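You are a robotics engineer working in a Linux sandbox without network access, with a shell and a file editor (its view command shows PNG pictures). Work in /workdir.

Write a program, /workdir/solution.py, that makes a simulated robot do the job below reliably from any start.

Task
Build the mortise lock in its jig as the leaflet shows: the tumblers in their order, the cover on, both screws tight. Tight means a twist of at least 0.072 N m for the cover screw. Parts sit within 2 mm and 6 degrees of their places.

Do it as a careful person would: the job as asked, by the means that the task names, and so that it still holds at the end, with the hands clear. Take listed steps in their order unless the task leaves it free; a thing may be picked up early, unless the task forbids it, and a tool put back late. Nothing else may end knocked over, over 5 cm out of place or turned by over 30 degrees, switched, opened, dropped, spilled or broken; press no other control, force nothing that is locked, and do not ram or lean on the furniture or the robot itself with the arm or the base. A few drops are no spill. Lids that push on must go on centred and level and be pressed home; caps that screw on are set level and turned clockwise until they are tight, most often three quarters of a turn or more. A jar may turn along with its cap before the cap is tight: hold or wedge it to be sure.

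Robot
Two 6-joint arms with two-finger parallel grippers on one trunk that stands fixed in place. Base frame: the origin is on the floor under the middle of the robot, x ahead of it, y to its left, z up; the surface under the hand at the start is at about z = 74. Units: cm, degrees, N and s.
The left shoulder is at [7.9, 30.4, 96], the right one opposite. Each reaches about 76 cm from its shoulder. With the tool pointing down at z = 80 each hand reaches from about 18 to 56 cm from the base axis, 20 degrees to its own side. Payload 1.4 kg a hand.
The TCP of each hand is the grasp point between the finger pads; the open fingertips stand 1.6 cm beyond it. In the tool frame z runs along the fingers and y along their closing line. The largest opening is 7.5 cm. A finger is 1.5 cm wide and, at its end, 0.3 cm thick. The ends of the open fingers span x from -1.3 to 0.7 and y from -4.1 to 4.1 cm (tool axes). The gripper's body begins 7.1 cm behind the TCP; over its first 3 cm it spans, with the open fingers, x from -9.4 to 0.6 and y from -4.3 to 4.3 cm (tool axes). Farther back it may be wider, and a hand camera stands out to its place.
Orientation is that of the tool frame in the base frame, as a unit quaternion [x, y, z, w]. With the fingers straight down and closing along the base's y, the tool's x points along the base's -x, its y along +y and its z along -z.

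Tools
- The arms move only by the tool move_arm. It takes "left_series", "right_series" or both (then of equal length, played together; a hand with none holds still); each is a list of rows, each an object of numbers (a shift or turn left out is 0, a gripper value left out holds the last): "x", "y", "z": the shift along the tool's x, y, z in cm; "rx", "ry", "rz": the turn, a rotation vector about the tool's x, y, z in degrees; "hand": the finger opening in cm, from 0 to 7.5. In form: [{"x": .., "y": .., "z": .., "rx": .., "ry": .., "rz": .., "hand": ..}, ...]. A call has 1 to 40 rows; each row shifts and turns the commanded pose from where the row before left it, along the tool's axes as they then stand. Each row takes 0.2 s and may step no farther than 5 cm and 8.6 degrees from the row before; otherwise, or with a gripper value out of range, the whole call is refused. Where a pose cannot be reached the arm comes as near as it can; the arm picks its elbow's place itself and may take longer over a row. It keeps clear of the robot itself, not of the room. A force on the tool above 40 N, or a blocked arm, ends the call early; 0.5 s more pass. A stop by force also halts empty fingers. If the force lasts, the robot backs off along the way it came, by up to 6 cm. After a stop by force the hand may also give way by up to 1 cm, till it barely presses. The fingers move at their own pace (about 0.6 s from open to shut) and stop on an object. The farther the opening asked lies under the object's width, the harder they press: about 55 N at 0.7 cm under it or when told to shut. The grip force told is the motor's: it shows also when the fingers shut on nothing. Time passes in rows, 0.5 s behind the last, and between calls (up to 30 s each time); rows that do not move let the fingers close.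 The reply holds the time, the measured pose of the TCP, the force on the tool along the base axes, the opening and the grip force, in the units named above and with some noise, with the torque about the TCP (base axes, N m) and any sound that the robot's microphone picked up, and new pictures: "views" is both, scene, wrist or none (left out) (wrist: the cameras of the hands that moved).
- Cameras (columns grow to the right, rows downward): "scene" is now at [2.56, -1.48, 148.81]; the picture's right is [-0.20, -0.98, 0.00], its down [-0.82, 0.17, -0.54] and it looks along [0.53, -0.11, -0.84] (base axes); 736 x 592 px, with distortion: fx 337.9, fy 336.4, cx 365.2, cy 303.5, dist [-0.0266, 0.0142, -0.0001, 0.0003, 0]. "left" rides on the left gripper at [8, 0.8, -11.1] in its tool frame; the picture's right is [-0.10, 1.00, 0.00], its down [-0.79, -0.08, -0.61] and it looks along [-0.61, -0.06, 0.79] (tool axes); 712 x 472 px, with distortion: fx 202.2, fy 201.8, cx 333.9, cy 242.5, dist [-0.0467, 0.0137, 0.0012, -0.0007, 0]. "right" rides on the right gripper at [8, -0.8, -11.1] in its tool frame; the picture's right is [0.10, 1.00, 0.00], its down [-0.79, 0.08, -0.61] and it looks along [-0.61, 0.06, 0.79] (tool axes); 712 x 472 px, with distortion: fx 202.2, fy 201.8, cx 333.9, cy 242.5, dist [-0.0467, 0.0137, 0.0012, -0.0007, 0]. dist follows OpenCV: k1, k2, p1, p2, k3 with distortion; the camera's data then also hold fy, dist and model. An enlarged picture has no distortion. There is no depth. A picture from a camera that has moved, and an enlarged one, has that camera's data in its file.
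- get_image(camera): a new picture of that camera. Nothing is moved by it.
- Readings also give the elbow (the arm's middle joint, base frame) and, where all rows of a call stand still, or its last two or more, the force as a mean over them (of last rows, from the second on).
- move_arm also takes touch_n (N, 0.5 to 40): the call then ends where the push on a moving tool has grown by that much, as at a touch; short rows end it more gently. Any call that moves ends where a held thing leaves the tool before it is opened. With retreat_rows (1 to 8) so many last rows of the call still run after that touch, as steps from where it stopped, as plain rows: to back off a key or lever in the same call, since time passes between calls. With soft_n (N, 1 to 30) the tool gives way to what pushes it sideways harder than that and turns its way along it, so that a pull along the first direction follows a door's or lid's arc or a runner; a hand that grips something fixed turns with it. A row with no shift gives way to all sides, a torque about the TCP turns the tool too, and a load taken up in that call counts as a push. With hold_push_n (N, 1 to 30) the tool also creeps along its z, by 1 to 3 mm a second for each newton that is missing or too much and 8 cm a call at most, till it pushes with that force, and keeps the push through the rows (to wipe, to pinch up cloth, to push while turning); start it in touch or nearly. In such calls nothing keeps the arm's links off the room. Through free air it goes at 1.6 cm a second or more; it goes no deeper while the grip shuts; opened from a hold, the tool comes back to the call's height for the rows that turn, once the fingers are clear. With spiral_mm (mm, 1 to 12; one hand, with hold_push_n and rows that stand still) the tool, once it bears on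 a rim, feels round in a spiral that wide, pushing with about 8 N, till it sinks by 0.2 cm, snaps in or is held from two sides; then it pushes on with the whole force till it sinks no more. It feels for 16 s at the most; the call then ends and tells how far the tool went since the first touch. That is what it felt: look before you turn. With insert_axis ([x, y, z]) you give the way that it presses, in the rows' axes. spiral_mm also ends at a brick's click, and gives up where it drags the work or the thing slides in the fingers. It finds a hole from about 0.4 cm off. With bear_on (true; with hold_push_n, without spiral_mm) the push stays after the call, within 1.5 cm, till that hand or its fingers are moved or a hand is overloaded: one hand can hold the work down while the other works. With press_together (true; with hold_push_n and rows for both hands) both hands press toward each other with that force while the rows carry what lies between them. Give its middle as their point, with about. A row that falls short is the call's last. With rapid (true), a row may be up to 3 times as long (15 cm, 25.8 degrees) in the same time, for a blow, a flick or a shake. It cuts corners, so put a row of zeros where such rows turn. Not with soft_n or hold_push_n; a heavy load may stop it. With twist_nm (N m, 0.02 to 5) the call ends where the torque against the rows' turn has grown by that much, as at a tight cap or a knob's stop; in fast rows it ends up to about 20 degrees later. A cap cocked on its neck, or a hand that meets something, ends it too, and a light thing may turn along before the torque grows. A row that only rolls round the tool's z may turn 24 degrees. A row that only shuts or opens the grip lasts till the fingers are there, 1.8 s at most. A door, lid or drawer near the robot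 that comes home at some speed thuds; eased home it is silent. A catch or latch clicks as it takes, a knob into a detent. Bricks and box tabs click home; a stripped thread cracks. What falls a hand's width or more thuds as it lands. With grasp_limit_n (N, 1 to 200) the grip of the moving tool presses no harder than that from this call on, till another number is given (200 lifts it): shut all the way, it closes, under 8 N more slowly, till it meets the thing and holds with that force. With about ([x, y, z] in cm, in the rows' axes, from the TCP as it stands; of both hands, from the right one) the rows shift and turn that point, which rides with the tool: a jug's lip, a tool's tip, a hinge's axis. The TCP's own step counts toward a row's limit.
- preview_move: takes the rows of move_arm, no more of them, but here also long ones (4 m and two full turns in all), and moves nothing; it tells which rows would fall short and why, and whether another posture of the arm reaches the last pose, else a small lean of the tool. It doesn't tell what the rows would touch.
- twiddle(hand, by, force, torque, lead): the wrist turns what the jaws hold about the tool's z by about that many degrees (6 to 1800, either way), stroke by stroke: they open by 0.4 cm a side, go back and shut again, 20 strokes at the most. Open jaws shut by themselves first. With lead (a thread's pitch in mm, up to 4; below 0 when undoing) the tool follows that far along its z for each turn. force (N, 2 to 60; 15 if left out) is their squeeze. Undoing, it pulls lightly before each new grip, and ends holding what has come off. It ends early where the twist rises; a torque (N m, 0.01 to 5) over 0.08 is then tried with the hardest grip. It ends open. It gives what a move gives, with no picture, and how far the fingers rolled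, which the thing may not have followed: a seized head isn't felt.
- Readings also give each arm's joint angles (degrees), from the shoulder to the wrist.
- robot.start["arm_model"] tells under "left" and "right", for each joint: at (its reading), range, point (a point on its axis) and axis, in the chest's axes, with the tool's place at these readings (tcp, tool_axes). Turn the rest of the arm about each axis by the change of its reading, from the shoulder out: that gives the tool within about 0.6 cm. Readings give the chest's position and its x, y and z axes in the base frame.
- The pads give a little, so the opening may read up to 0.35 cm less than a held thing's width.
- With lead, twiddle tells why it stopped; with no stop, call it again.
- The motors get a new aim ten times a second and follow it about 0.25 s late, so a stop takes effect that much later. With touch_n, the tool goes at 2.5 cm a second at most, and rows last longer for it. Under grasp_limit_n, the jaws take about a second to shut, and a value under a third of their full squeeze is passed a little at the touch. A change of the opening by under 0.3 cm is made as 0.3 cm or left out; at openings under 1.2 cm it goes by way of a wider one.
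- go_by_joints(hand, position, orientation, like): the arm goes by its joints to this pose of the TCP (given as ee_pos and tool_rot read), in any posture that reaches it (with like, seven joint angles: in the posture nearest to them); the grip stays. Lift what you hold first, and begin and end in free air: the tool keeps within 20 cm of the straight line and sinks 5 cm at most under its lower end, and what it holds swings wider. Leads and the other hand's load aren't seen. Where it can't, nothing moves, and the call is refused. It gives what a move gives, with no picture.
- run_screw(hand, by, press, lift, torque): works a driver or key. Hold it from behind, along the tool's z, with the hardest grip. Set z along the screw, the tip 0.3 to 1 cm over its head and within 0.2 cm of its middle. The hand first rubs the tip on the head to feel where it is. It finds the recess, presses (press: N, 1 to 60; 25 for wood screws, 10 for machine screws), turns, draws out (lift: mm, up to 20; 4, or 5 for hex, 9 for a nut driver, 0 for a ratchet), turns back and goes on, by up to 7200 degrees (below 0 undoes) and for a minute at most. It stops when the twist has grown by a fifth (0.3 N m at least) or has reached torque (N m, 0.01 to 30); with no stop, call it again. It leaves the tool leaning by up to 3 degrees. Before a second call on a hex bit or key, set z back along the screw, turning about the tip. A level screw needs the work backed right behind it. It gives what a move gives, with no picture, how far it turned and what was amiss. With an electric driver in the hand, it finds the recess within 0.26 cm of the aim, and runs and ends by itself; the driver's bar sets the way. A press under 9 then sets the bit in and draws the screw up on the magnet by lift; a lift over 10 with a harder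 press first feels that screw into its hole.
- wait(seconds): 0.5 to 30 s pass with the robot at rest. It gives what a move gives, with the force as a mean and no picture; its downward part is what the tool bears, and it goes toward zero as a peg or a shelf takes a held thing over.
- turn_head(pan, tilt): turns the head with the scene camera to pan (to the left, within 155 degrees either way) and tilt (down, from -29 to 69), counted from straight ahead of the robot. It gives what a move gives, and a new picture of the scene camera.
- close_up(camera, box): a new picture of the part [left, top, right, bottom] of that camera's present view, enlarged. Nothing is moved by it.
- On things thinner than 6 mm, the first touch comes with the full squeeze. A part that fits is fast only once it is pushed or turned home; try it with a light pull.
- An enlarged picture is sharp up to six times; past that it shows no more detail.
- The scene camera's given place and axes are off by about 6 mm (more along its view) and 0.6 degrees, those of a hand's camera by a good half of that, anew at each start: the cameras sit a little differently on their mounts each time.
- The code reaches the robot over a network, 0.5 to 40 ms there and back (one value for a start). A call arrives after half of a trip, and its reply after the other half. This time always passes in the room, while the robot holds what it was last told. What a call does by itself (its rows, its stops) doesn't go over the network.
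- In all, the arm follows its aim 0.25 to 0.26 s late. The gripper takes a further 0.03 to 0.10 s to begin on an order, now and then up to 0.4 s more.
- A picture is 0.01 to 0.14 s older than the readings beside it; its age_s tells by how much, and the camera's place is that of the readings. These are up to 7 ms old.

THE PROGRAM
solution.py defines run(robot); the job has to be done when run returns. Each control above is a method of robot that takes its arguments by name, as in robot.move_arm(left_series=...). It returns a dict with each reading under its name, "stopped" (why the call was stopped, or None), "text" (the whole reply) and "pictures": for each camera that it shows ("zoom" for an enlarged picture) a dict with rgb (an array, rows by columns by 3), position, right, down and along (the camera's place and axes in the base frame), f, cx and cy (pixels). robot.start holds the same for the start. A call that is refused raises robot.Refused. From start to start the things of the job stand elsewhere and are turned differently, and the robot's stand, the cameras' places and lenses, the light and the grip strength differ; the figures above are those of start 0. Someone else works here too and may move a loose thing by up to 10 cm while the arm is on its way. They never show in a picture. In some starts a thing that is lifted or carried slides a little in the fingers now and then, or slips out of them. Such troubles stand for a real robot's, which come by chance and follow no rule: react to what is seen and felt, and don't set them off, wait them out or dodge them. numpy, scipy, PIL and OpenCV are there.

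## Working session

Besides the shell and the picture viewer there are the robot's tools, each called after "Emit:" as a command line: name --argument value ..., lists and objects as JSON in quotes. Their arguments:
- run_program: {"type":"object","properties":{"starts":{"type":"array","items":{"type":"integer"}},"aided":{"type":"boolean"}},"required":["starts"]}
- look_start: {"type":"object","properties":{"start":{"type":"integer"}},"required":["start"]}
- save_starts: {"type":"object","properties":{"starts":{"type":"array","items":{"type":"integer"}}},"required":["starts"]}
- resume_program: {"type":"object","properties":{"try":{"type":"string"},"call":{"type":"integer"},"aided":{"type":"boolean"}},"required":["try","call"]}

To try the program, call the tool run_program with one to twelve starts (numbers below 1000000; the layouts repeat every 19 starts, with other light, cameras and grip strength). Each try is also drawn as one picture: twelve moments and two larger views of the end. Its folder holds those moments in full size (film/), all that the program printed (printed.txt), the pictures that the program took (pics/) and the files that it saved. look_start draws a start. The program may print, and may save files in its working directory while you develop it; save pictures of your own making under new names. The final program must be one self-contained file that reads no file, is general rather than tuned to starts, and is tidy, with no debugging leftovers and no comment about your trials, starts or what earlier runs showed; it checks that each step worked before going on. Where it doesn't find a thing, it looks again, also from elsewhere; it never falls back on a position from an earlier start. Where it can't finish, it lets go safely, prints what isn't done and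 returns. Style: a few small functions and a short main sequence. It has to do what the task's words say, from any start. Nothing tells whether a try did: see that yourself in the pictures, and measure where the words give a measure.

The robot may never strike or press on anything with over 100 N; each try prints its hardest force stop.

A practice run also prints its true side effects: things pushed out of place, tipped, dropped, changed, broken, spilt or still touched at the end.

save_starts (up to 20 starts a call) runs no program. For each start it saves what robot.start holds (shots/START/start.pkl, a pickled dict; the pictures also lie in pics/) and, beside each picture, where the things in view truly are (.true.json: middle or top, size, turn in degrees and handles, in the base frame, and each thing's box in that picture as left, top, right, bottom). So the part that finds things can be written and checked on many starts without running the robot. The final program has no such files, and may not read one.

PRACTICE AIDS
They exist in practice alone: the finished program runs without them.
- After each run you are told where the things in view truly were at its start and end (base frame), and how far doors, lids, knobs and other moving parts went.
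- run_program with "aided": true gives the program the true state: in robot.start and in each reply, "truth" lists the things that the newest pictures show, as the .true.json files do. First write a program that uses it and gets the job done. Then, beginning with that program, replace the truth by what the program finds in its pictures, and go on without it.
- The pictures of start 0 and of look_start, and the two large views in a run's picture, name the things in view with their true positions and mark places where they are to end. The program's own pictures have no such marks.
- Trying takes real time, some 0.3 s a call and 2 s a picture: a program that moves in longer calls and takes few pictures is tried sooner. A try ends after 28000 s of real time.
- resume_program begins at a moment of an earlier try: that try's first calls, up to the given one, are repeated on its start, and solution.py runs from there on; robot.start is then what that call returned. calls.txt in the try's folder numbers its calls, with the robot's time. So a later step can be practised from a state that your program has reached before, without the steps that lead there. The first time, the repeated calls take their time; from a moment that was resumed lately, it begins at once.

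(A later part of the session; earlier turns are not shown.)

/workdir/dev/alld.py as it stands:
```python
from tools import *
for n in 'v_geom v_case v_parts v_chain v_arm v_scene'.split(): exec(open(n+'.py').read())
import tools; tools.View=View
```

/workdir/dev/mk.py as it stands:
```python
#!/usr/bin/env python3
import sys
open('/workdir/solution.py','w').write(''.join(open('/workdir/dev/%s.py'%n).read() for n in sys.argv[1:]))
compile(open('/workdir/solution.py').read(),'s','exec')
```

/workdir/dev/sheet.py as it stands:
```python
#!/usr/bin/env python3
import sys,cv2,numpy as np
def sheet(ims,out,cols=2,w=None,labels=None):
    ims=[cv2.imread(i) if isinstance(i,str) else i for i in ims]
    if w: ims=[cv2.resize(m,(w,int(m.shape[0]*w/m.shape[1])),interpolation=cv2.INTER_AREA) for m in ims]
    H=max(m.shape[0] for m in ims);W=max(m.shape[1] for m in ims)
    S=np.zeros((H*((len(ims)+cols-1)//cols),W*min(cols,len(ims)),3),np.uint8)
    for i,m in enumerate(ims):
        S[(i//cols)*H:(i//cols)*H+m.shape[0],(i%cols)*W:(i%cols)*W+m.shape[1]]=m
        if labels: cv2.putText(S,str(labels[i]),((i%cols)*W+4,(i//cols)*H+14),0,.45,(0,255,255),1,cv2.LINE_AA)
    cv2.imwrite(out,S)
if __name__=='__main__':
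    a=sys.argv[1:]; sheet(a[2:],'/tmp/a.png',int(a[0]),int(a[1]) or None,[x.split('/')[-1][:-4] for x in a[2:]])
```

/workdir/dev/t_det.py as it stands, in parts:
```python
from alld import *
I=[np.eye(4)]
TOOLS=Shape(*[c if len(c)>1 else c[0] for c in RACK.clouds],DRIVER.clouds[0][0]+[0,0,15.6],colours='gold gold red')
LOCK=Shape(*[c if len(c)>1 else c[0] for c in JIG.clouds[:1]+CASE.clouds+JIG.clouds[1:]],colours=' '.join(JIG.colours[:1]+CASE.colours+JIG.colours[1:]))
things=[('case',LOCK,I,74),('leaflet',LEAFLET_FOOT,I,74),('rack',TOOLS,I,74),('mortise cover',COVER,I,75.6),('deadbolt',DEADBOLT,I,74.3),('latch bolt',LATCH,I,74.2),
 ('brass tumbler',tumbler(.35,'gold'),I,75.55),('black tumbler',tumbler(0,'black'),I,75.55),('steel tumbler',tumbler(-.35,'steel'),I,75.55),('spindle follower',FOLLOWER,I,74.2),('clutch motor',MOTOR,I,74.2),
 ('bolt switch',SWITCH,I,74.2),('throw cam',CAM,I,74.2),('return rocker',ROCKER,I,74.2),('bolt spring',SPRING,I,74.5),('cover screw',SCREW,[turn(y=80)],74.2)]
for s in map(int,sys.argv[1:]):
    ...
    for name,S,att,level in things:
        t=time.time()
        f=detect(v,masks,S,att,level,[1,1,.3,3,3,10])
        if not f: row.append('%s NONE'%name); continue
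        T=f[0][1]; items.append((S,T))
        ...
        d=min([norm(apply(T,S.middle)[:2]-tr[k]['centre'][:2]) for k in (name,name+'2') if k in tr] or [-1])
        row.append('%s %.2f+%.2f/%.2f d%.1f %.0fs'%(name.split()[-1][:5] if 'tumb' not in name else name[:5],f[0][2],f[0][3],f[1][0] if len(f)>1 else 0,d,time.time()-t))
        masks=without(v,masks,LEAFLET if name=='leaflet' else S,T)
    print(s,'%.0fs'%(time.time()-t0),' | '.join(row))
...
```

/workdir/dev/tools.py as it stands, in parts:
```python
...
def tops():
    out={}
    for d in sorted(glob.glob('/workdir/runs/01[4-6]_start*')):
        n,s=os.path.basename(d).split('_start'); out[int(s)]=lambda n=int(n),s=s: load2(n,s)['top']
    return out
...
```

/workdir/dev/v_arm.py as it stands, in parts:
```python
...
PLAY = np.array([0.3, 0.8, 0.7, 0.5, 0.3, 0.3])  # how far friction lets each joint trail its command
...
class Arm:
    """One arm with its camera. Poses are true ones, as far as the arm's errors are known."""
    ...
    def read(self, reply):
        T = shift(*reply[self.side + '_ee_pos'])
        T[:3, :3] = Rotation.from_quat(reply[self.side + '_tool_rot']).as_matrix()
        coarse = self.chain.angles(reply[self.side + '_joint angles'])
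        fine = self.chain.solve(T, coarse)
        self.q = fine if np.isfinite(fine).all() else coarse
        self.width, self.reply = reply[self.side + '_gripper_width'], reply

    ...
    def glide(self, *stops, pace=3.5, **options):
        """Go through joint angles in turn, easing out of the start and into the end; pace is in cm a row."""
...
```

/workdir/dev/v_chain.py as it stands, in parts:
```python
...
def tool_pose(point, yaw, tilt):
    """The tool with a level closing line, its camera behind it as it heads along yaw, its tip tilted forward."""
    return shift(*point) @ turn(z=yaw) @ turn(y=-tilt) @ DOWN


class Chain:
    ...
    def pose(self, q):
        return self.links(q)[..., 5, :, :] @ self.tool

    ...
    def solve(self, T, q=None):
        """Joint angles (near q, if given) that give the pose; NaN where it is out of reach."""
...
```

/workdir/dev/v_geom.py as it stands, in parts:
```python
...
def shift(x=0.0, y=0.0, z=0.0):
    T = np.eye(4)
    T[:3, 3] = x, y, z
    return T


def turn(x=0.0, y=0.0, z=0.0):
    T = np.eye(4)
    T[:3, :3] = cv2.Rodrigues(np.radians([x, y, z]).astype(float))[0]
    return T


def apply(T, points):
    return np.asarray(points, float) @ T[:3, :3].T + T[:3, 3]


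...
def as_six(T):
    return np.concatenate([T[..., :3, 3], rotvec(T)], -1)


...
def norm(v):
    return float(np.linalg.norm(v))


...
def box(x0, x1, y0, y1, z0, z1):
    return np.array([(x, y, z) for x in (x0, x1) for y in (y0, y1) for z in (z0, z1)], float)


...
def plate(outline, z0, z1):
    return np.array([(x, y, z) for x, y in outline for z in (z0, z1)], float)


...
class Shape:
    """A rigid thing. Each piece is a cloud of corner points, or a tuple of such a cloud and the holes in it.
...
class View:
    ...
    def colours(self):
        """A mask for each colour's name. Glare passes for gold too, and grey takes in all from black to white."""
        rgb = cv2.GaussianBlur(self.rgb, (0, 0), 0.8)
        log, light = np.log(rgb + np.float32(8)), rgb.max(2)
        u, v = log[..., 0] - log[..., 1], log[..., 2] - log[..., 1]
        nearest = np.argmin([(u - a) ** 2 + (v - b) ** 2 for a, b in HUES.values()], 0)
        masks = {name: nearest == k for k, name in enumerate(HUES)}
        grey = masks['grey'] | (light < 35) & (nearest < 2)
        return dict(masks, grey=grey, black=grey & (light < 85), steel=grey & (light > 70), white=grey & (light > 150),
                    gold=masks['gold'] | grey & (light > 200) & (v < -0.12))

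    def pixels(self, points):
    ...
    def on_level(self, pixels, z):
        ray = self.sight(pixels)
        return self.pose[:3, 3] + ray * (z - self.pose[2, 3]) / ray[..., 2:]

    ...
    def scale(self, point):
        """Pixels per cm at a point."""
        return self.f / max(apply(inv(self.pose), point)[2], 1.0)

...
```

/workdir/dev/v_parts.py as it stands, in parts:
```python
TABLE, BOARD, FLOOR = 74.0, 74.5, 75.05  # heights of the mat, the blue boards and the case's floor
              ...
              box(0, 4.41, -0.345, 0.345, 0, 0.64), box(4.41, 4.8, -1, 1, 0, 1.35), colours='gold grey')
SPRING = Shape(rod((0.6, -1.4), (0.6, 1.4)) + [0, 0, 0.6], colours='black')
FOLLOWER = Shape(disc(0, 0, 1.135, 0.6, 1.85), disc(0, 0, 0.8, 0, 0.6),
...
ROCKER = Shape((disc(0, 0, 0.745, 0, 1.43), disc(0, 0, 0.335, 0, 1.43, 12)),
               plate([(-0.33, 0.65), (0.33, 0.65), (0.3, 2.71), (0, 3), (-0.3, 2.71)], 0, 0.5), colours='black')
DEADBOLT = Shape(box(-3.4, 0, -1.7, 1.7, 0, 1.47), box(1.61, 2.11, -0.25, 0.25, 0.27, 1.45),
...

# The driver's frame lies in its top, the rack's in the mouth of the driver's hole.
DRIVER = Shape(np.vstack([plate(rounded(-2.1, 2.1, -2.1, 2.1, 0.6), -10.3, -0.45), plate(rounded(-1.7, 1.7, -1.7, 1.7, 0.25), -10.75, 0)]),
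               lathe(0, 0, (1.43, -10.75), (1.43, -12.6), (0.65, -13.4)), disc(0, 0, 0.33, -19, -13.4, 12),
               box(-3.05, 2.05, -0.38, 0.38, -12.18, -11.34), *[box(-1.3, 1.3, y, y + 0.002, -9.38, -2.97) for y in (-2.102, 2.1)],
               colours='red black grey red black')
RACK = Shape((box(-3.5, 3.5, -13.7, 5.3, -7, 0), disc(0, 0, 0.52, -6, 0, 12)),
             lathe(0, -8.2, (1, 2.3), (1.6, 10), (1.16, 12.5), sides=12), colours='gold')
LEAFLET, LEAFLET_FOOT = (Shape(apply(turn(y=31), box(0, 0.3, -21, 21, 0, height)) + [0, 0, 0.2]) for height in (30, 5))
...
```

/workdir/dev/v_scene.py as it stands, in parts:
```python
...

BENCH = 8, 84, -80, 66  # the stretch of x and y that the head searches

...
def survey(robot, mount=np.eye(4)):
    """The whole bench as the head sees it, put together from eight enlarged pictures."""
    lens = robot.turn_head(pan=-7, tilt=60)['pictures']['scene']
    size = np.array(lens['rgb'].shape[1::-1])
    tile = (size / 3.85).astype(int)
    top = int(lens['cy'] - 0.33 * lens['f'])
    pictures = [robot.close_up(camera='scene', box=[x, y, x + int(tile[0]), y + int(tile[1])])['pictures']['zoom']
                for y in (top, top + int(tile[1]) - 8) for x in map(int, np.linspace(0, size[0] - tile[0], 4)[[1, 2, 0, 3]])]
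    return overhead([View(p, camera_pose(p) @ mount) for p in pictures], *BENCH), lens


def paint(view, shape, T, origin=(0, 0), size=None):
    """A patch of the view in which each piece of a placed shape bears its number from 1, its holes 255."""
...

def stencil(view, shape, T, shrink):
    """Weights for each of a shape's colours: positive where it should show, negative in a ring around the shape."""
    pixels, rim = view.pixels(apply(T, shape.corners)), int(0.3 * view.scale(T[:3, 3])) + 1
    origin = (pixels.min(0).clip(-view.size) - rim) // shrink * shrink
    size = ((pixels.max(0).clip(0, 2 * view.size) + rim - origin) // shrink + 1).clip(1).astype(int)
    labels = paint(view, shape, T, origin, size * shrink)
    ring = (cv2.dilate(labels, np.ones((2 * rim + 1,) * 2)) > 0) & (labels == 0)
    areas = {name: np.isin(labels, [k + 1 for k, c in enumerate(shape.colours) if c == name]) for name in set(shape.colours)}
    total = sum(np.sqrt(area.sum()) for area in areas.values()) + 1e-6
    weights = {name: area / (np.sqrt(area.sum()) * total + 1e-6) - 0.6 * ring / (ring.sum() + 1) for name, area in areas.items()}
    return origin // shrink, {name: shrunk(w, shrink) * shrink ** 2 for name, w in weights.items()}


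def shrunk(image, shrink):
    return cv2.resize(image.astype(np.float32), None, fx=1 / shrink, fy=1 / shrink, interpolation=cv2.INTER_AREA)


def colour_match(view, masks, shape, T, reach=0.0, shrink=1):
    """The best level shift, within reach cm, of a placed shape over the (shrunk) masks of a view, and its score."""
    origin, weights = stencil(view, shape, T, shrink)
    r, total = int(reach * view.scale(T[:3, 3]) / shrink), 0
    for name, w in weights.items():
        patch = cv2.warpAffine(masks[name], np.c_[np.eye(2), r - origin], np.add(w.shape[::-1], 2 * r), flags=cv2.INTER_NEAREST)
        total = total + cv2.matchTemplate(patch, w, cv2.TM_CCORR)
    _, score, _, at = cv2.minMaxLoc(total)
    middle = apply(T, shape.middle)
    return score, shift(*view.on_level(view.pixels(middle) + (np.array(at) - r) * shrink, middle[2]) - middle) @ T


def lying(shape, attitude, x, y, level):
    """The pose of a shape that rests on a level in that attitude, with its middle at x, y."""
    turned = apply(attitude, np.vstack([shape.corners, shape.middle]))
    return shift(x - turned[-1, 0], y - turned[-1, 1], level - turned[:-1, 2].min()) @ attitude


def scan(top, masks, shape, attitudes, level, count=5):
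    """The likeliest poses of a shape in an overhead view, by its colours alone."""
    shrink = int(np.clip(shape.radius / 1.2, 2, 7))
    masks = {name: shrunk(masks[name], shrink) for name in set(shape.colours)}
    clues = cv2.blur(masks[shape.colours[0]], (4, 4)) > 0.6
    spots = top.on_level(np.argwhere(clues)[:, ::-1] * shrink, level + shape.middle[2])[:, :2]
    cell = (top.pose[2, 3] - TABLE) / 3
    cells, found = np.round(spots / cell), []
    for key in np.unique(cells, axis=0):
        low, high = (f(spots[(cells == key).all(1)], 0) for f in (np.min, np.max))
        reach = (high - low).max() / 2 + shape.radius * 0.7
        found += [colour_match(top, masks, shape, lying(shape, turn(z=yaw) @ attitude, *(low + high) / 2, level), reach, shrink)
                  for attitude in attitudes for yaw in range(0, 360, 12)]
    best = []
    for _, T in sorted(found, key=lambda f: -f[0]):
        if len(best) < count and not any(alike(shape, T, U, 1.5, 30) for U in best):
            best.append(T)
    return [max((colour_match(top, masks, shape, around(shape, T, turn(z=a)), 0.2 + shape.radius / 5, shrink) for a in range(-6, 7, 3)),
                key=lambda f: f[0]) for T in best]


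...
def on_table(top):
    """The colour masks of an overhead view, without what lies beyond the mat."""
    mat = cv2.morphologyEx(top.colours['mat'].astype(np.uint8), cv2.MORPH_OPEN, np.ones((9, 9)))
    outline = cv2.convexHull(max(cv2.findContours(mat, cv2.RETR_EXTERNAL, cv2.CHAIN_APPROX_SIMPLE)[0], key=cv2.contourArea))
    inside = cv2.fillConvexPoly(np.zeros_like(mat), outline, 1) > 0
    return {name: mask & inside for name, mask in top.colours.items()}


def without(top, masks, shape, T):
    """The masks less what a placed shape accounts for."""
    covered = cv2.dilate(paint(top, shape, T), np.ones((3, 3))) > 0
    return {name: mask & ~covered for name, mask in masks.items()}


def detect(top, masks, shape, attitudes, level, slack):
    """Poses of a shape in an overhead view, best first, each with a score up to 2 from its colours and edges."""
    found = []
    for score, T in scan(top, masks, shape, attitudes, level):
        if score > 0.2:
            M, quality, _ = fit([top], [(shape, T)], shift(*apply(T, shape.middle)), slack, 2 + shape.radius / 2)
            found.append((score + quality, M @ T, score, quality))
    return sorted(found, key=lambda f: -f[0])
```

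View /tmp/a.png

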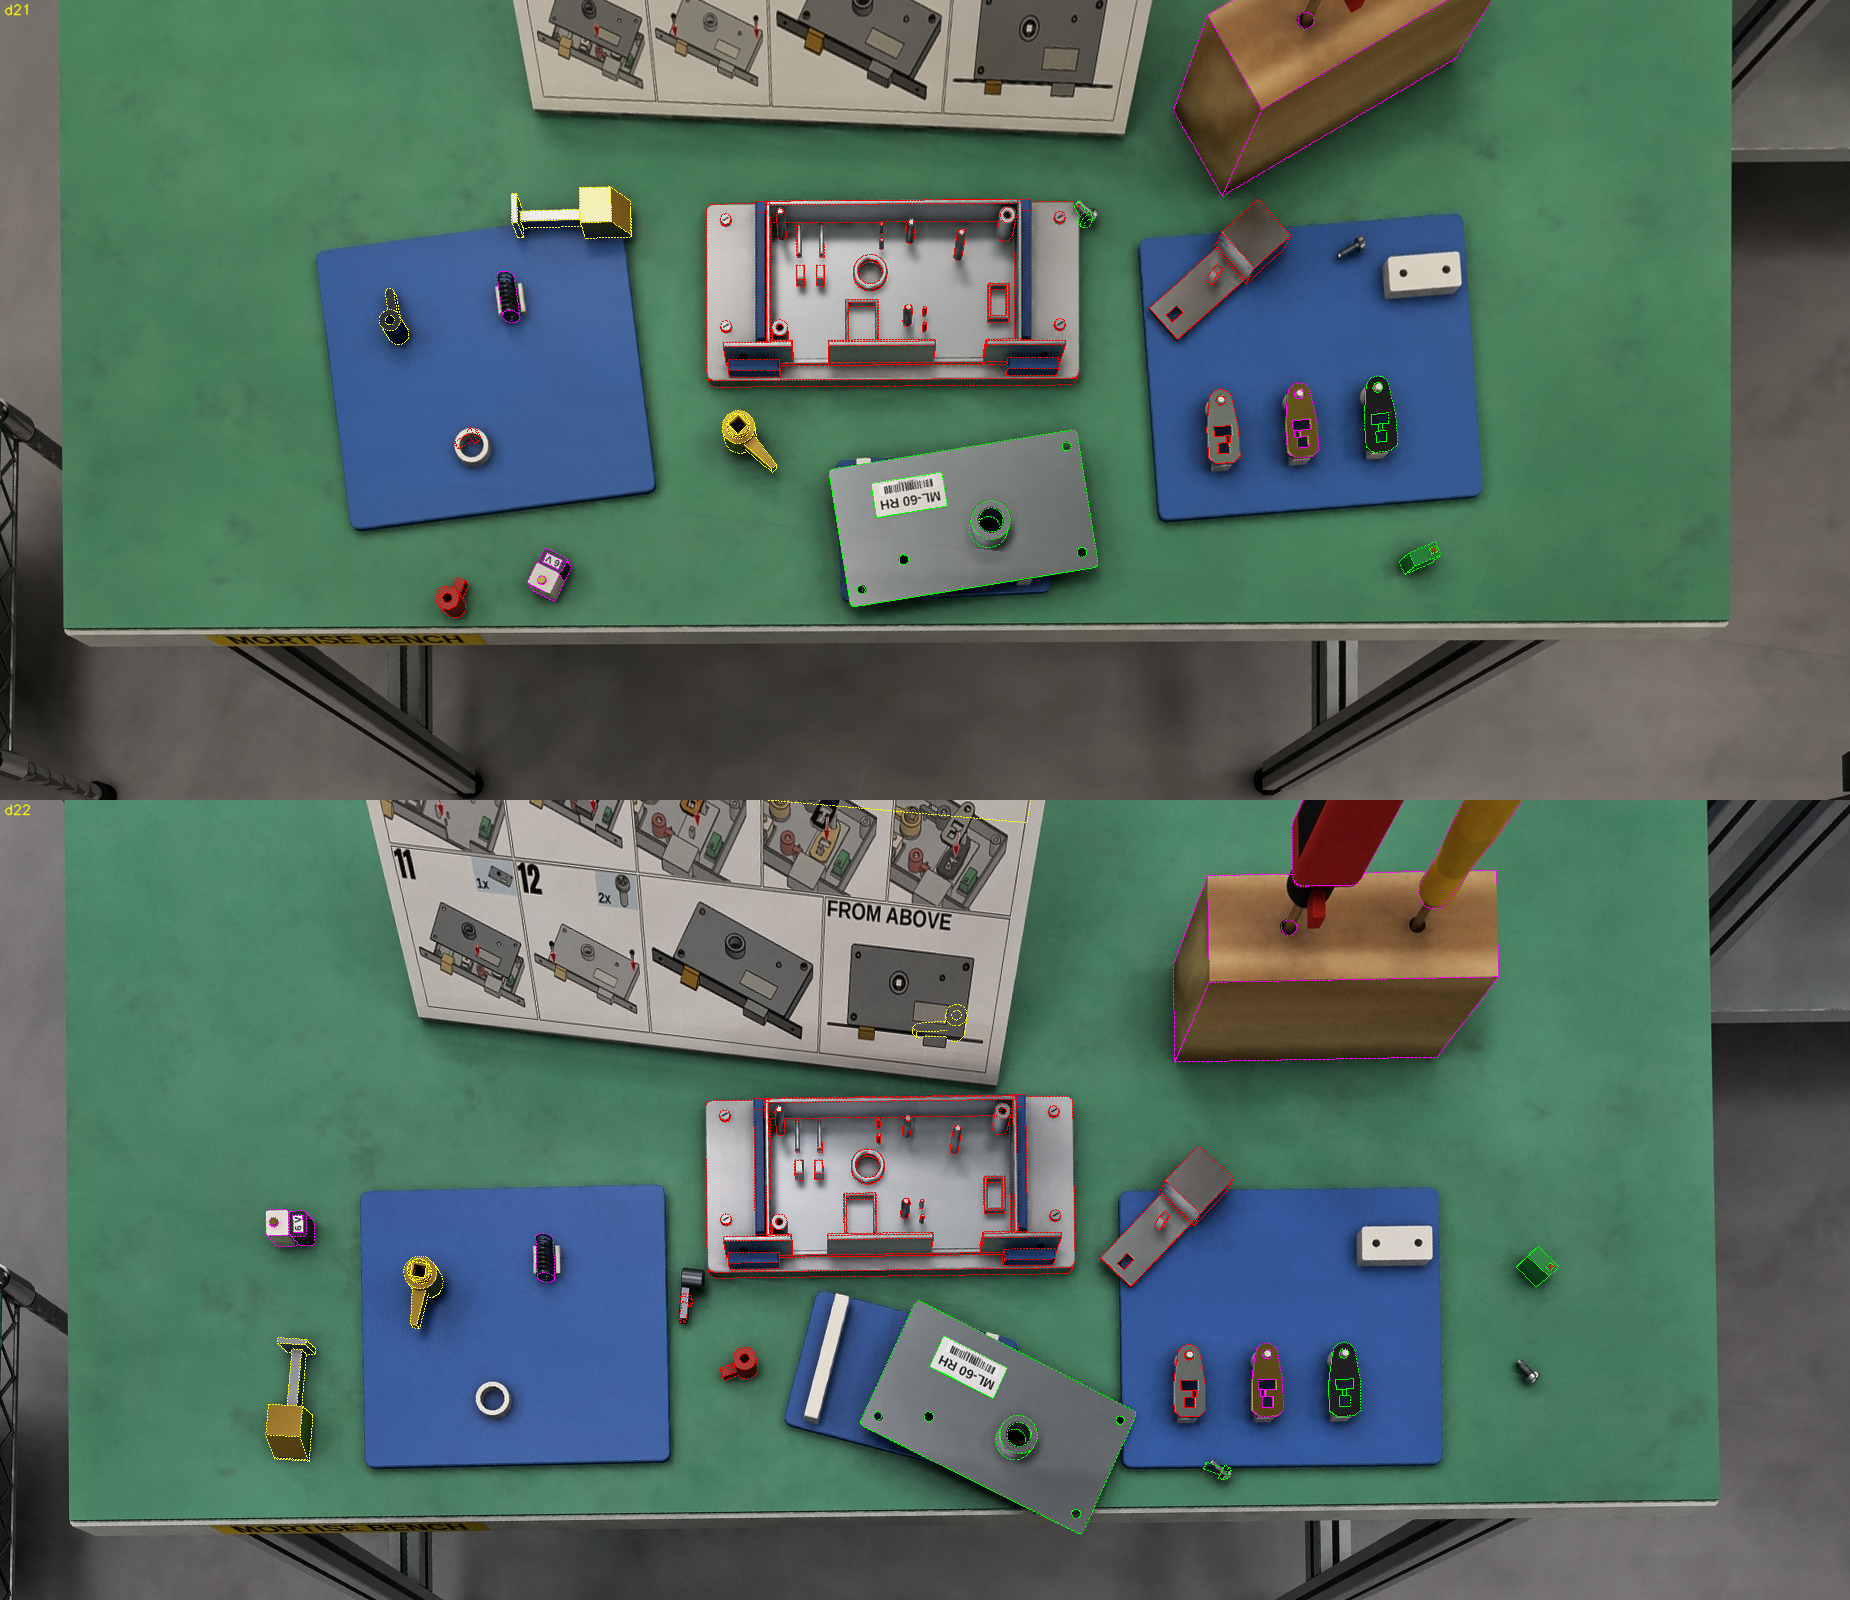

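```bash
cd /workdir/dev; python3 - <<'E'
s=open('v_scene.py').read()
a=s.index('def stencil'); b=s.index("def shrunk")
s=s[:a]+'''def stencil(view, shape, T, shrink):
    """Where each of a placed shape's colours should show, and the ground around it, as weights over a patch."""
    pixels, rim = view.pixels(apply(T, shape.corners)), int(0.3 * view.scale(T[:3, 3])) + 1
    origin = (pixels.min(0).clip(-view.size) - rim) // shrink * shrink
    size = ((pixels.max(0).clip(0, 2 * view.size) + rim - origin) // shrink + 1).clip(1).astype(int)
    labels = paint(view, shape, T, origin, size * shrink)
    areas = {name: np.isin(labels, [k + 1 for k, c in enumerate(shape.colours) if c == name]) for name in set(shape.colours)}
    total = sum(np.sqrt(area.sum()) for area in areas.values())
    weights = {name: area / (np.sqrt(area.sum()) * total + 1e-6) for name, area in areas.items()}
    ring = (cv2.dilate(labels, np.ones((2 * rim + 1,) * 2)) > 0) & (labels == 0)
    weights['ground'] = 0.7 * ring / (ring.sum() + 1)
    return origin // shrink, {name: shrunk(w, shrink) * shrink ** 2 for name, w in weights.items()}


'''+s[b:]
s=s.replace("r, total = int(reach * view.scale(T[:3, 3]) / shrink), 0","r, total = int(reach * view.scale(T[:3, 3]) / shrink), -0.7")
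s=s.replace("for name in set(shape.colours)}\n    clues","for name in {*shape.colours, 'ground'}}\n    clues")
s=s.replace("def scan(top, masks, shape, attitudes, level, count=5):","def scan(top, masks, shape, attitudes, level, count=6):")
s=s.replace("""for attitude in attitudes for yaw in range(0, 360, 12)]""","""for attitude in attitudes]""").replace("turn(z=yaw) @ attitude, *(low","attitude, *(low")
s=s.replace("""    return {name: mask & inside for name, mask in top.colours.items()}""","""    return {name: mask & inside for name, mask in top.colours.items()}""")
s=s.replace("if score > 0.2:","if score > 0.1:")
s=s.replace("def lying(",'''def turned(attitude=np.eye(4), most=180):
    return [turn(z=yaw) @ attitude for yaw in range(-most, most, 12)]


def lying(''').replace("    turned = apply(attitude","    points = apply(attitude").replace("x - turned[-1, 0], y - turned[-1, 1], level - turned[:-1, 2]","x - points[-1, 0], y - points[-1, 1], level - points[:-1, 2]")
open('v_scene.py','w').write(s)
s=open('v_geom.py').read()
s=s.replace("""(v < -0.12))
""","""(v < -0.12), ground=(nearest < 2) & ~grey)
""")
open('v_geom.py','w').write(s)
s=open('t_det.py').read()
s=s.replace("I=[np.eye(4)]","I=turned();F=turned(most=60)").replace("LOCK,I","LOCK,F").replace("FOOT,I","FOOT,F").replace("TOOLS,I","TOOLS,F").replace("[turn(y=80)]","turned(turn(y=80))")
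s=s.replace("""        if not f: row""","""        if not f or f[0][0]<1.0: row""")
s=s.replace("""row.append('%s %.2f+%.2f/%.2f d%.1f %.0fs'%(name.split()[-1][:5] if 'tumb' not in name else name[:5],f[0][2],f[0][3],f[1][0] if len(f)>1 else 0,d,time.time()-t))""",
"""if d>3.1 or f[0][0]<1.4 or name=='cover screw': row.append('%s %.2f+%.2f d%.1f'%(name.split()[-1][:5] if 'tumb' not in name else name[:5],f[0][2],f[0][3],d)+(''.join(' %.2f:%.0f'%(g[0],min(norm(g[1][:2,3]-tr[k]['centre'][:2]) for k in (name,name+'2') if k in tr)) for g in f[1:4]) if name=='cover screw' else ''))""")
open('t_det.py','w').write(s)
E
python3 t_det.py 19 20 21 22 23 24 25 26 27 28 29 30 31 32; python3 -c "
from alld import *
for s,g in tops().items(): print(s,g().pose[:3,3],end=' ')"; python3 sheet.py 2 900 ../runs/014_start20/film/*1[12]*.png; ls ../runs/014_start20/film
```

```text
19 6s leafl 0.59+0.55 d-1.0 | rack NONE | rocke 0.33+0.88 d0.4 | sprin 0.45+0.86 d0.5 | screw 0.68+0.71 d52.0 1.32:29 1.32:30 1.27:50
20 6s leafl 0.58+0.57 d-1.0 | rack 0.41+0.64 d-1.0 | steel 0.62+0.48 d17.9 | follo 0.45+0.76 d2.2 | switc 0.37+0.71 d1.2 | sprin 0.54+0.86 d1.3 | screw 0.67+0.73 d49.9 1.35:32 1.25:31 1.19:27
21 6s leafl 0.59+0.46 d-1.0 | rack NONE | sprin 0.49+0.84 d0.1 | screw 0.68+0.58 d63.9 1.25:65 1.23:63 1.20:63
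22 6s leafl 0.58+0.56 d-1.0 | rack 0.51+0.77 d-1.0 | rocke 0.34+0.76 d1.8 | screw 0.75+0.72 d1.0 1.45:2 1.42:1 1.25:30
23 6s leafl 0.56+0.53 d-1.0 | rack 0.47+0.81 d-1.0 | sprin 0.48+0.87 d1.3 | screw 0.70+0.72 d44.0 1.38:2 1.29:44 1.18:9
24 6s leafl 0.58+0.54 d-1.0 | rack NONE | sprin 0.53+0.83 d1.0 | screw 0.66+0.83 d0.5 1.41:53 1.29:51 1.28:52
25 5s leafl 0.58+0.55 d-1.0 | rack 0.32+0.85 d-1.0 | switc 0.66+0.71 d0.6 | sprin 0.34+0.85 d1.2 | screw 0.66+0.73 d61.5 1.31:61 1.28:60 1.21:61
26 5s leafl 0.62+0.55 d-1.0 | rack 0.41+0.81 d-1.0 | sprin 0.51+0.87 d1.5 | screw 0.69+0.74 d1.0 1.37:74 1.32:73 1.31:10
27 6s leafl 0.57+0.56 d-1.0 | rack 0.57+0.70 d-1.0 | switc 0.49+0.79 d1.2 | rocke 0.31+0.76 d16.7 | bolt spring NONE | screw 0.67+0.70 d40.8 1.36:40 1.27:34 1.21:35
28 6s leafl 0.62+0.54 d-1.0 | rack NONE | bolt 0.57+0.69 d0.8 | brass 0.57+0.43 d-1.0 | black 0.37+0.68 d0.6 | steel 0.52+0.61 d69.8 | clutch motor NONE | sprin 0.49+0.88 d0.8 | screw 0.70+0.79 d1.1 1.31:29 1.29:28 1.20:40
29 6s case 0.54+0.86 d-1.0 | leafl 0.58+0.55 d-1.0 | rack NONE | motor 0.47+0.85 d2.2 | sprin 0.55+0.84 d1.8 | screw 0.67+0.61 d69.3 1.27:45 1.23:45 1.20:70
30 6s leafl 0.58+0.57 d-1.0 | rack 0.43+0.84 d-1.0 | rocke 0.29+0.88 d1.1 | sprin 0.42+0.87 d1.3 | screw 0.69+0.76 d1.0 1.30:40 1.25:42 1.20:42
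31 6s leafl 0.56+0.56 d-1.0 | rack 0.26+0.81 d-1.0 | motor 0.48+0.80 d3.0 | rocke 0.32+0.89 d2.9 | sprin 0.53+0.84 d2.5 | screw 0.69+0.66 d36.7 1.26:58 1.25:36 1.24:60
32 5s leafl 0.57+0.44 d-1.0 | rack NONE | sprin 0.43+0.88 d0.6 | screw 0.63+0.78 d0.7 1.37:42 1.23:40 1.22:40
19 [  2.3   -0.84 148.44] 20 [  2.31  -0.85 148.45] 21 [  2.3   -0.85 148.44] 22 [  2.3   -0.84 148.44] 23 [  2.31  -0.85 148.45] 24 [  2.3   -0.85 148.44] 25 [  2.31  -0.84 148.44] 26 [  2.3   -0.84 148.44] 27 [  2.3   -0.84 148.44] 28 [  2.3   -0.85 148.44] 29 [  2.31  -0.85 148.45] 30 [  2.31  -0.85 148.45] 31 [  2.3   -0.84 148.44] 32 [  2.31  -0.84 148.45] 00_0s.png
01_0s.png
02_6s.png
03_6s.png
04_6s.png
05_6s.png
06_11s.png
07_11s.png
08_11s.png
09_11s.png
10_11s.png
11_11s.png
```

```bash
cd /workdir/dev; python3 sheet.py 2 900 ../runs/014_start20/film/11_11s.png ../runs/014_start20/p_full.png /tmp/d21.png /tmp/d28.png
```

```text
(no output)
```

View /tmp/a.png

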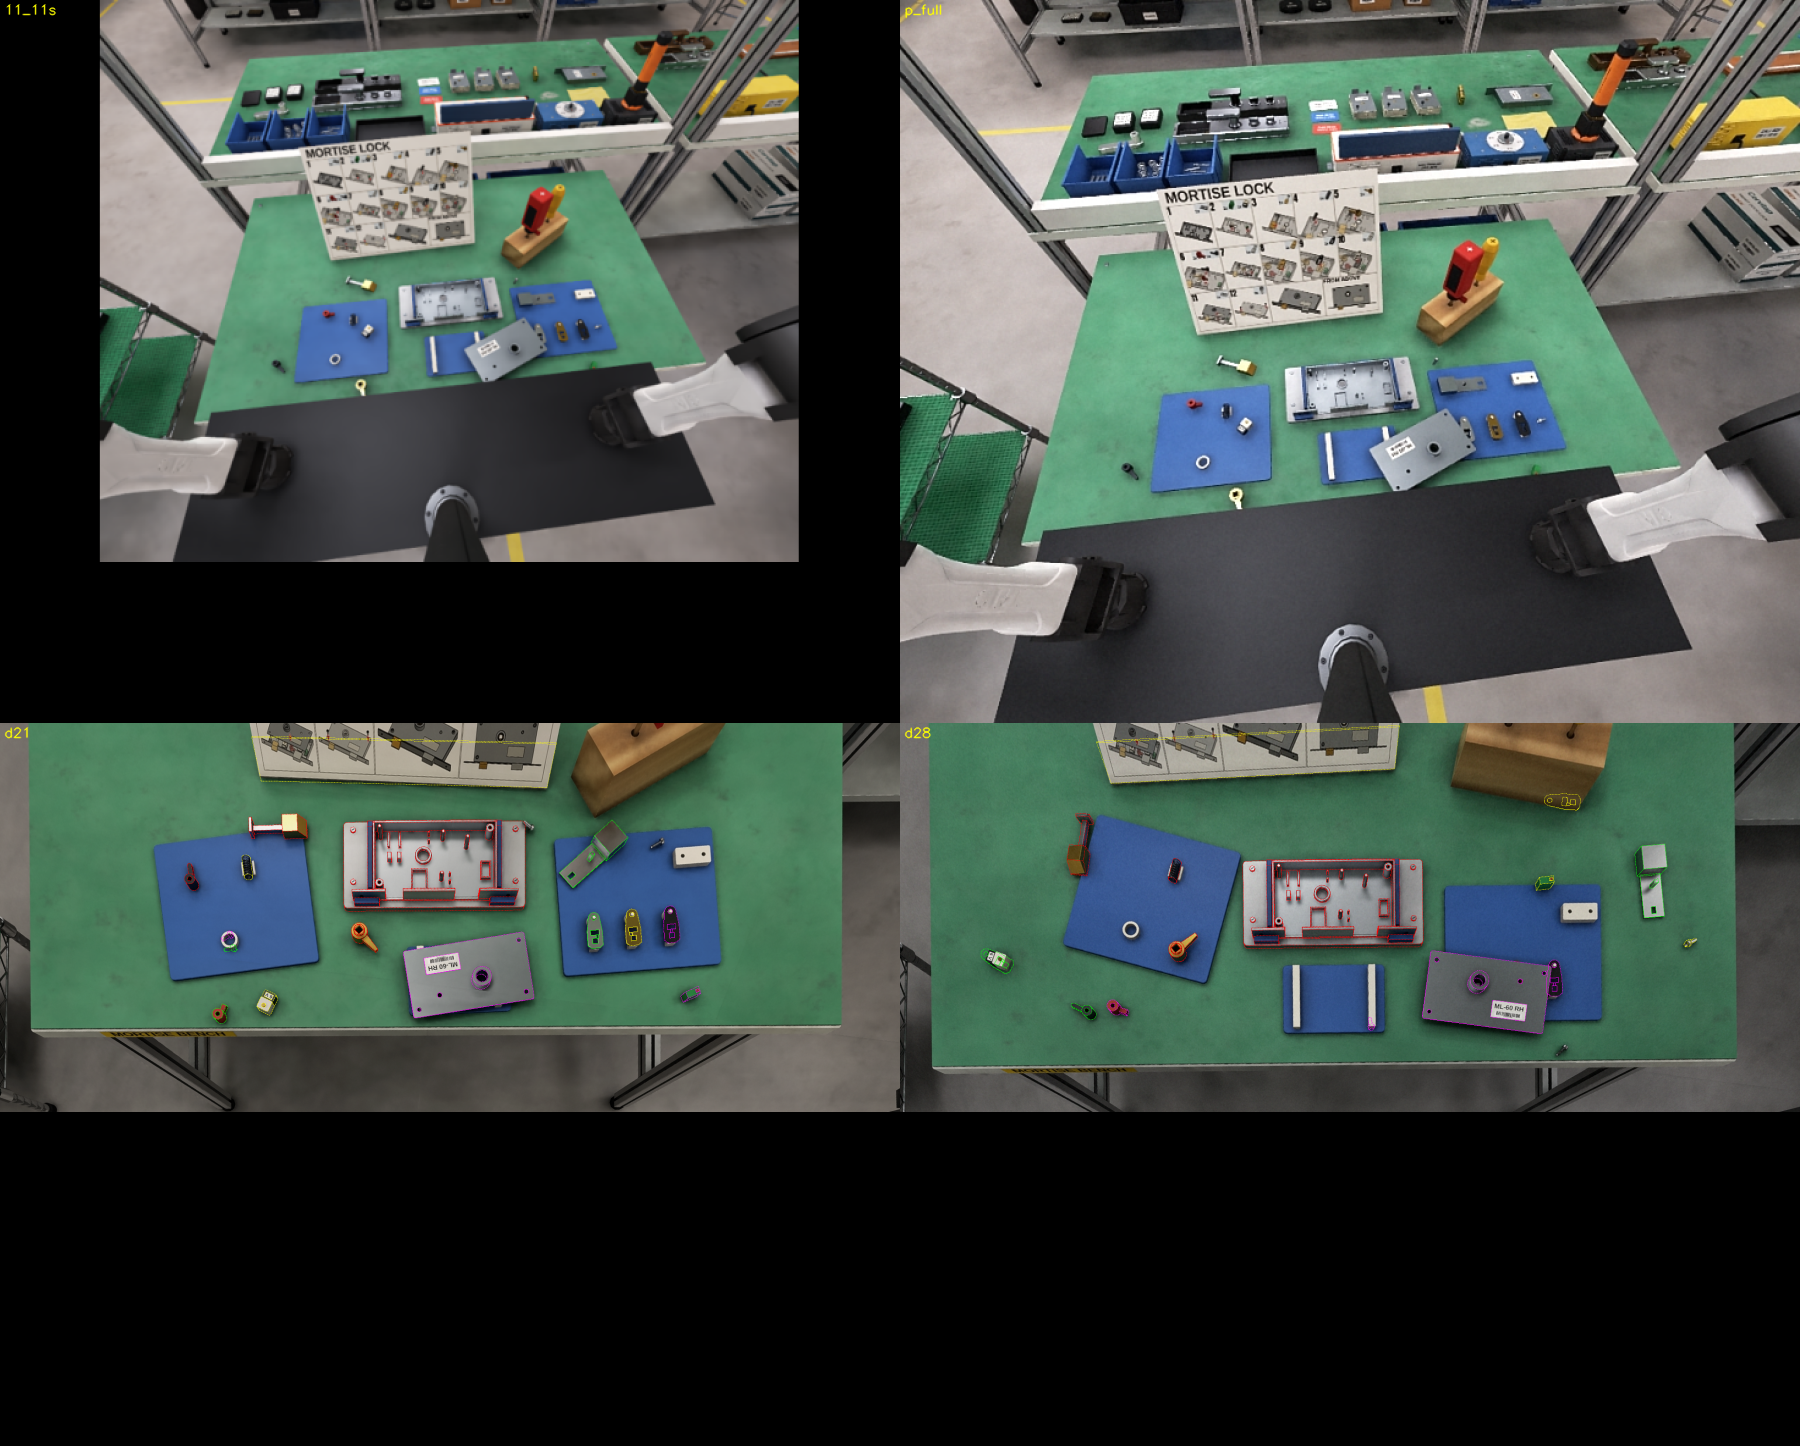

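```bash
cd /workdir/dev; python3 - <<'E'
s=open('v_geom.py').read()
s=s.replace("""        return dict(masks, grey=grey, black=grey & (light < 85), steel=grey & (light > 70), white=grey & (light > 150),
                    gold=masks['gold'] | grey & (light > 200) & (v < -0.12), ground=(nearest < 2) & ~grey)""",
"""        return dict(masks, grey=grey, black=grey & (light < 85), dark=grey & (light < 150), steel=grey & (light > 70),
                    white=grey & (light > 130), gold=masks['gold'] | grey & (light > 200) & (v < -0.12), ground=nearest < 2)""")
s=s.replace("grey = masks['grey'] | (light < 35) & (nearest < 2)","grey = masks['grey'] | (light < 28) & (nearest < 2)")
open('v_geom.py','w').write(s)
s=open('v_parts.py').read()
s=s.replace("+ [0, 0, 0.6], colours='black')","+ [0, 0, 0.6], colours='dark')").replace("0, 0.5), colours='black')","0, 0.5), colours='dark')")
s=s.replace("\n# The driver's frame","""RACK_BLOCK = Shape(box(-3.5, 3.5, -13.7, 5.3, -7, 0), colours='gold')
STAND = Shape(box(-20, 16, -41.5, 41.5, 86.5, 90.5))

# The driver's frame""")
open('v_parts.py','w').write(s)
s=open('v_scene.py').read()
s=s.replace("""    inside = cv2.fillConvexPoly(np.zeros_like(mat), outline, 1) > 0
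""","""    inside = cv2.erode(cv2.fillConvexPoly(np.zeros_like(mat), outline, 1), np.ones((9, 9))) > 0
""")
s=s.replace("return {name: mask & ~covered for name, mask in masks.items()}","return {name: mask | covered if name == 'ground' else mask & ~covered for name, mask in masks.items()}")
s=s.replace("def without(top, masks, shape, T):","def without(top, masks, shape, T, rim=2):").replace("np.ones((3, 3))) > 0","np.ones((2 * rim + 1,) * 2)) > 0")
s+='''

def white_rests(top, masks):
    """The white rails, rings and blocks that parts are stored on, as placed shapes."""
    white = cv2.morphologyEx(masks['white'].astype(np.uint8), cv2.MORPH_OPEN, np.ones((3, 3)))
    outlines = [cv2.boxPoints(cv2.minAreaRect(c)) for c in cv2.findContours(white, cv2.RETR_EXTERNAL, cv2.CHAIN_APPROX_SIMPLE)[0]
                if cv2.contourArea(c) > 150]
    return [(Shape(plate(top.on_level(o, BOARD + 0.7)[:, :2], BOARD, BOARD + 1.1)), np.eye(4)) for o in outlines]
'''
open('v_scene.py','w').write(s)
s=open('t_det.py').read()
s=s.replace("('rack',TOOLS","('rack',RACK_BLOCK").replace("masks=without(v,masks,LEAFLET if name=='leaflet' else S,T)","""for S2,T2 in {'leaflet':[(LEAFLET,T)],'rack':[(RACK,T),(DRIVER,T@shift(z=15.6))]}.get(name,[(S,T)]): masks=without(v,masks,S2,T2,8 if name in('rack','leaflet') else 2)""")
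s=s.replace("        t=time.time()\n","""        if name=='cover screw':
            for S2,T2 in white_rests(v,masks): masks=without(v,masks,S2,T2,4); items.append((S2,T2))
""").replace("f[0][0]<1.0","f[0][0]<1.2 and name!='leaflet'").replace("f[0][0]<1.4 or","f[0][0]<1.4 and name!='leaflet' or")
open('t_det.py','w').write(s)
E
python3 t_det.py 19 20 21 22 23 24 25 26 27 28 29 30 31 32
```

```text
19 5s sprin 0.49+0.87 d0.5 | screw 0.58+0.76 d0.9 1.28:0 1.25:2 1.22:2
20 6s rack 0.57+0.79 d-1.0 | steel 0.63+0.74 d1.2 | follo 0.46+0.80 d1.1 | bolt switch NONE | screw 0.63+0.74 d1.4 1.03:76 1.03:14 0.96:46
21 5s rack 0.58+0.78 d-1.0 | screw 0.60+0.83 d0.6 1.29:20 1.19:18 1.19:20
22 5s rocke 0.50+0.77 d1.7 | sprin 0.52+0.87 d1.7 | screw 0.62+0.74 d1.5 1.34:1 1.28:1 1.28:1
23 5s screw 0.70+0.68 d1.5 1.29:1 1.24:42 1.20:43
24 6s sprin 0.53+0.83 d1.0 | screw 0.64+0.78 d0.5 1.33:26 1.28:18 1.18:20
25 5s switc 0.66+0.71 d0.6 | bolt spring NONE | screw 0.71+0.85 d56.6 1.50:57 1.41:56 1.38:1
26 5s sprin 0.53+0.87 d1.5 | screw 0.65+0.74 d1.0 1.32:1 1.29:53 1.23:2
27 6s rack 0.53+0.77 d-1.0 | cover 0.60+0.73 d0.5 | switc 0.49+0.79 d1.2 | sprin 0.45+0.86 d0.9 | screw 0.65+0.77 d0.8 1.35:2 1.25:0 1.18:54
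28 5s bolt 0.60+0.69 d0.8 | brass tumbler NONE | black 0.57+0.69 d0.6 | steel tumbler NONE | sprin 0.51+0.88 d0.8 | screw 0.69+0.80 d1.1 1.35:1 1.30:3 1.22:1
29 6s rack NONE | motor 0.50+0.85 d2.2 | switc 0.51+0.76 d1.7 | screw 0.59+0.76 d2.1 1.33:2 1.30:3 1.23:36
30 6s sprin 0.42+0.86 d1.3 | screw 0.61+0.76 d1.0 1.18:50 1.16:41 1.16:40
31 5s motor 0.50+0.80 d3.0 | screw 0.59+0.80 d1.7 1.19:53 1.17:28 1.12:53
32 4s sprin 0.47+0.88 d0.6 | screw 0.62+0.78 d0.7 1.18:0 1.14:2 1.13:2
```

```bash
cd /workdir/dev; sed -i "s/0.33 \* lens\['f'\]/0.38 * lens['f']/; s/BENCH = 8, 84, -80, 66/BENCH = 14, 92, -80, 66/" v_scene.py; cat > x16.py <<'E'

def send(a,cmds):
    rows=[]
    for c in cmds:
        rows+=a.rows(a.command,c); a.command=c
    a.read(a.robot.move_arm(**{a.side+'_series':rows}))
def run(robot):
    a=Arm(robot,'right'); rng=np.random.default_rng(1); ch=a.chain
    T0=tool_pose([50,-5,81],10,20); q0=ch.solve(T0)
    a.glide(q0); rec=[]
    # ramps of single joints, 0.1 deg a call
    for j in (0,1,2):
        base=a.command.copy(); out=[]
        for d in [*np.arange(0,1.6,.15),*np.arange(1.5,-1.6,-.15)] if j else [*np.arange(0,.8,.08),*np.arange(.8,-.8,-.08)]:
            c=base.copy(); c[j]+=d; send(a,[c]); out.append((d,a.q[j]-base[j]))
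        print('ramp',j,' '.join('%.2f:%.2f'%o for o in out)); send(a,[base])
    def err(T): return as_six(inv(shift(*T[:3,3]))@ch.pose(a.q)@inv(T)@shift(*T[:3,3]))
    # B: same approach each time
    lead=np.array([.3,.8,.7,.5,.3,.3]); 
    down=ch.solve(shift(z=-1)@T0,q0)-q0; way=np.where(np.abs(down)>.15,np.sign(down),1); print(down,way); off=lead*way
    for k in range(8):
        T=shift(*rng.uniform(-.2,.2,3))@T0; q=ch.solve(T,q0); es=[]
        for i in range(3):
            back=q-0.6*down-way*(PLAY+.12)
            send(a,[back,back,(q-0.6*down)*.5+q*.5+off,q+off]); es.append(err(T)[:3]*10); off=off+0.7*(q-a.q)
        send(a,[q+off+down*.7,q+off+down*1.4]); T1=ch.pose(q+1.4*down)
        print('B',np.round(es,1).tolist(),'descent',(err(T1)[:3]*10).round(1),off)
    # A: leads learnt for each way
    L={1:PLAY.copy(),-1:-PLAY.copy()}
    for k in range(8):
        T=shift(*rng.uniform(-.2,.2,3))@T0; q=ch.solve(T,q0); es=[]
        for i in range(4):
            e=q-a.q; act=np.abs(e)>[.02,.03,.04,.06,.1,.15]; s=np.sign(e); before=a.q
            c=np.where(act,q+np.where(s>0,L[1],L[-1]),a.q+(L[1]+L[-1])/2)
            send(a,[c]); es.append(err(T)[:3]*10)
            for d in (1,-1): L[d]=np.where(act&(s==d),L[d]+0.7*(q-a.q),L[d])
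        print('A',np.round(es,1).tolist(),L[1],L[-1])
E
python3 mk.py v_geom v_case v_parts v_chain v_arm v_scene x_log x16
```

```text
(no output)
```

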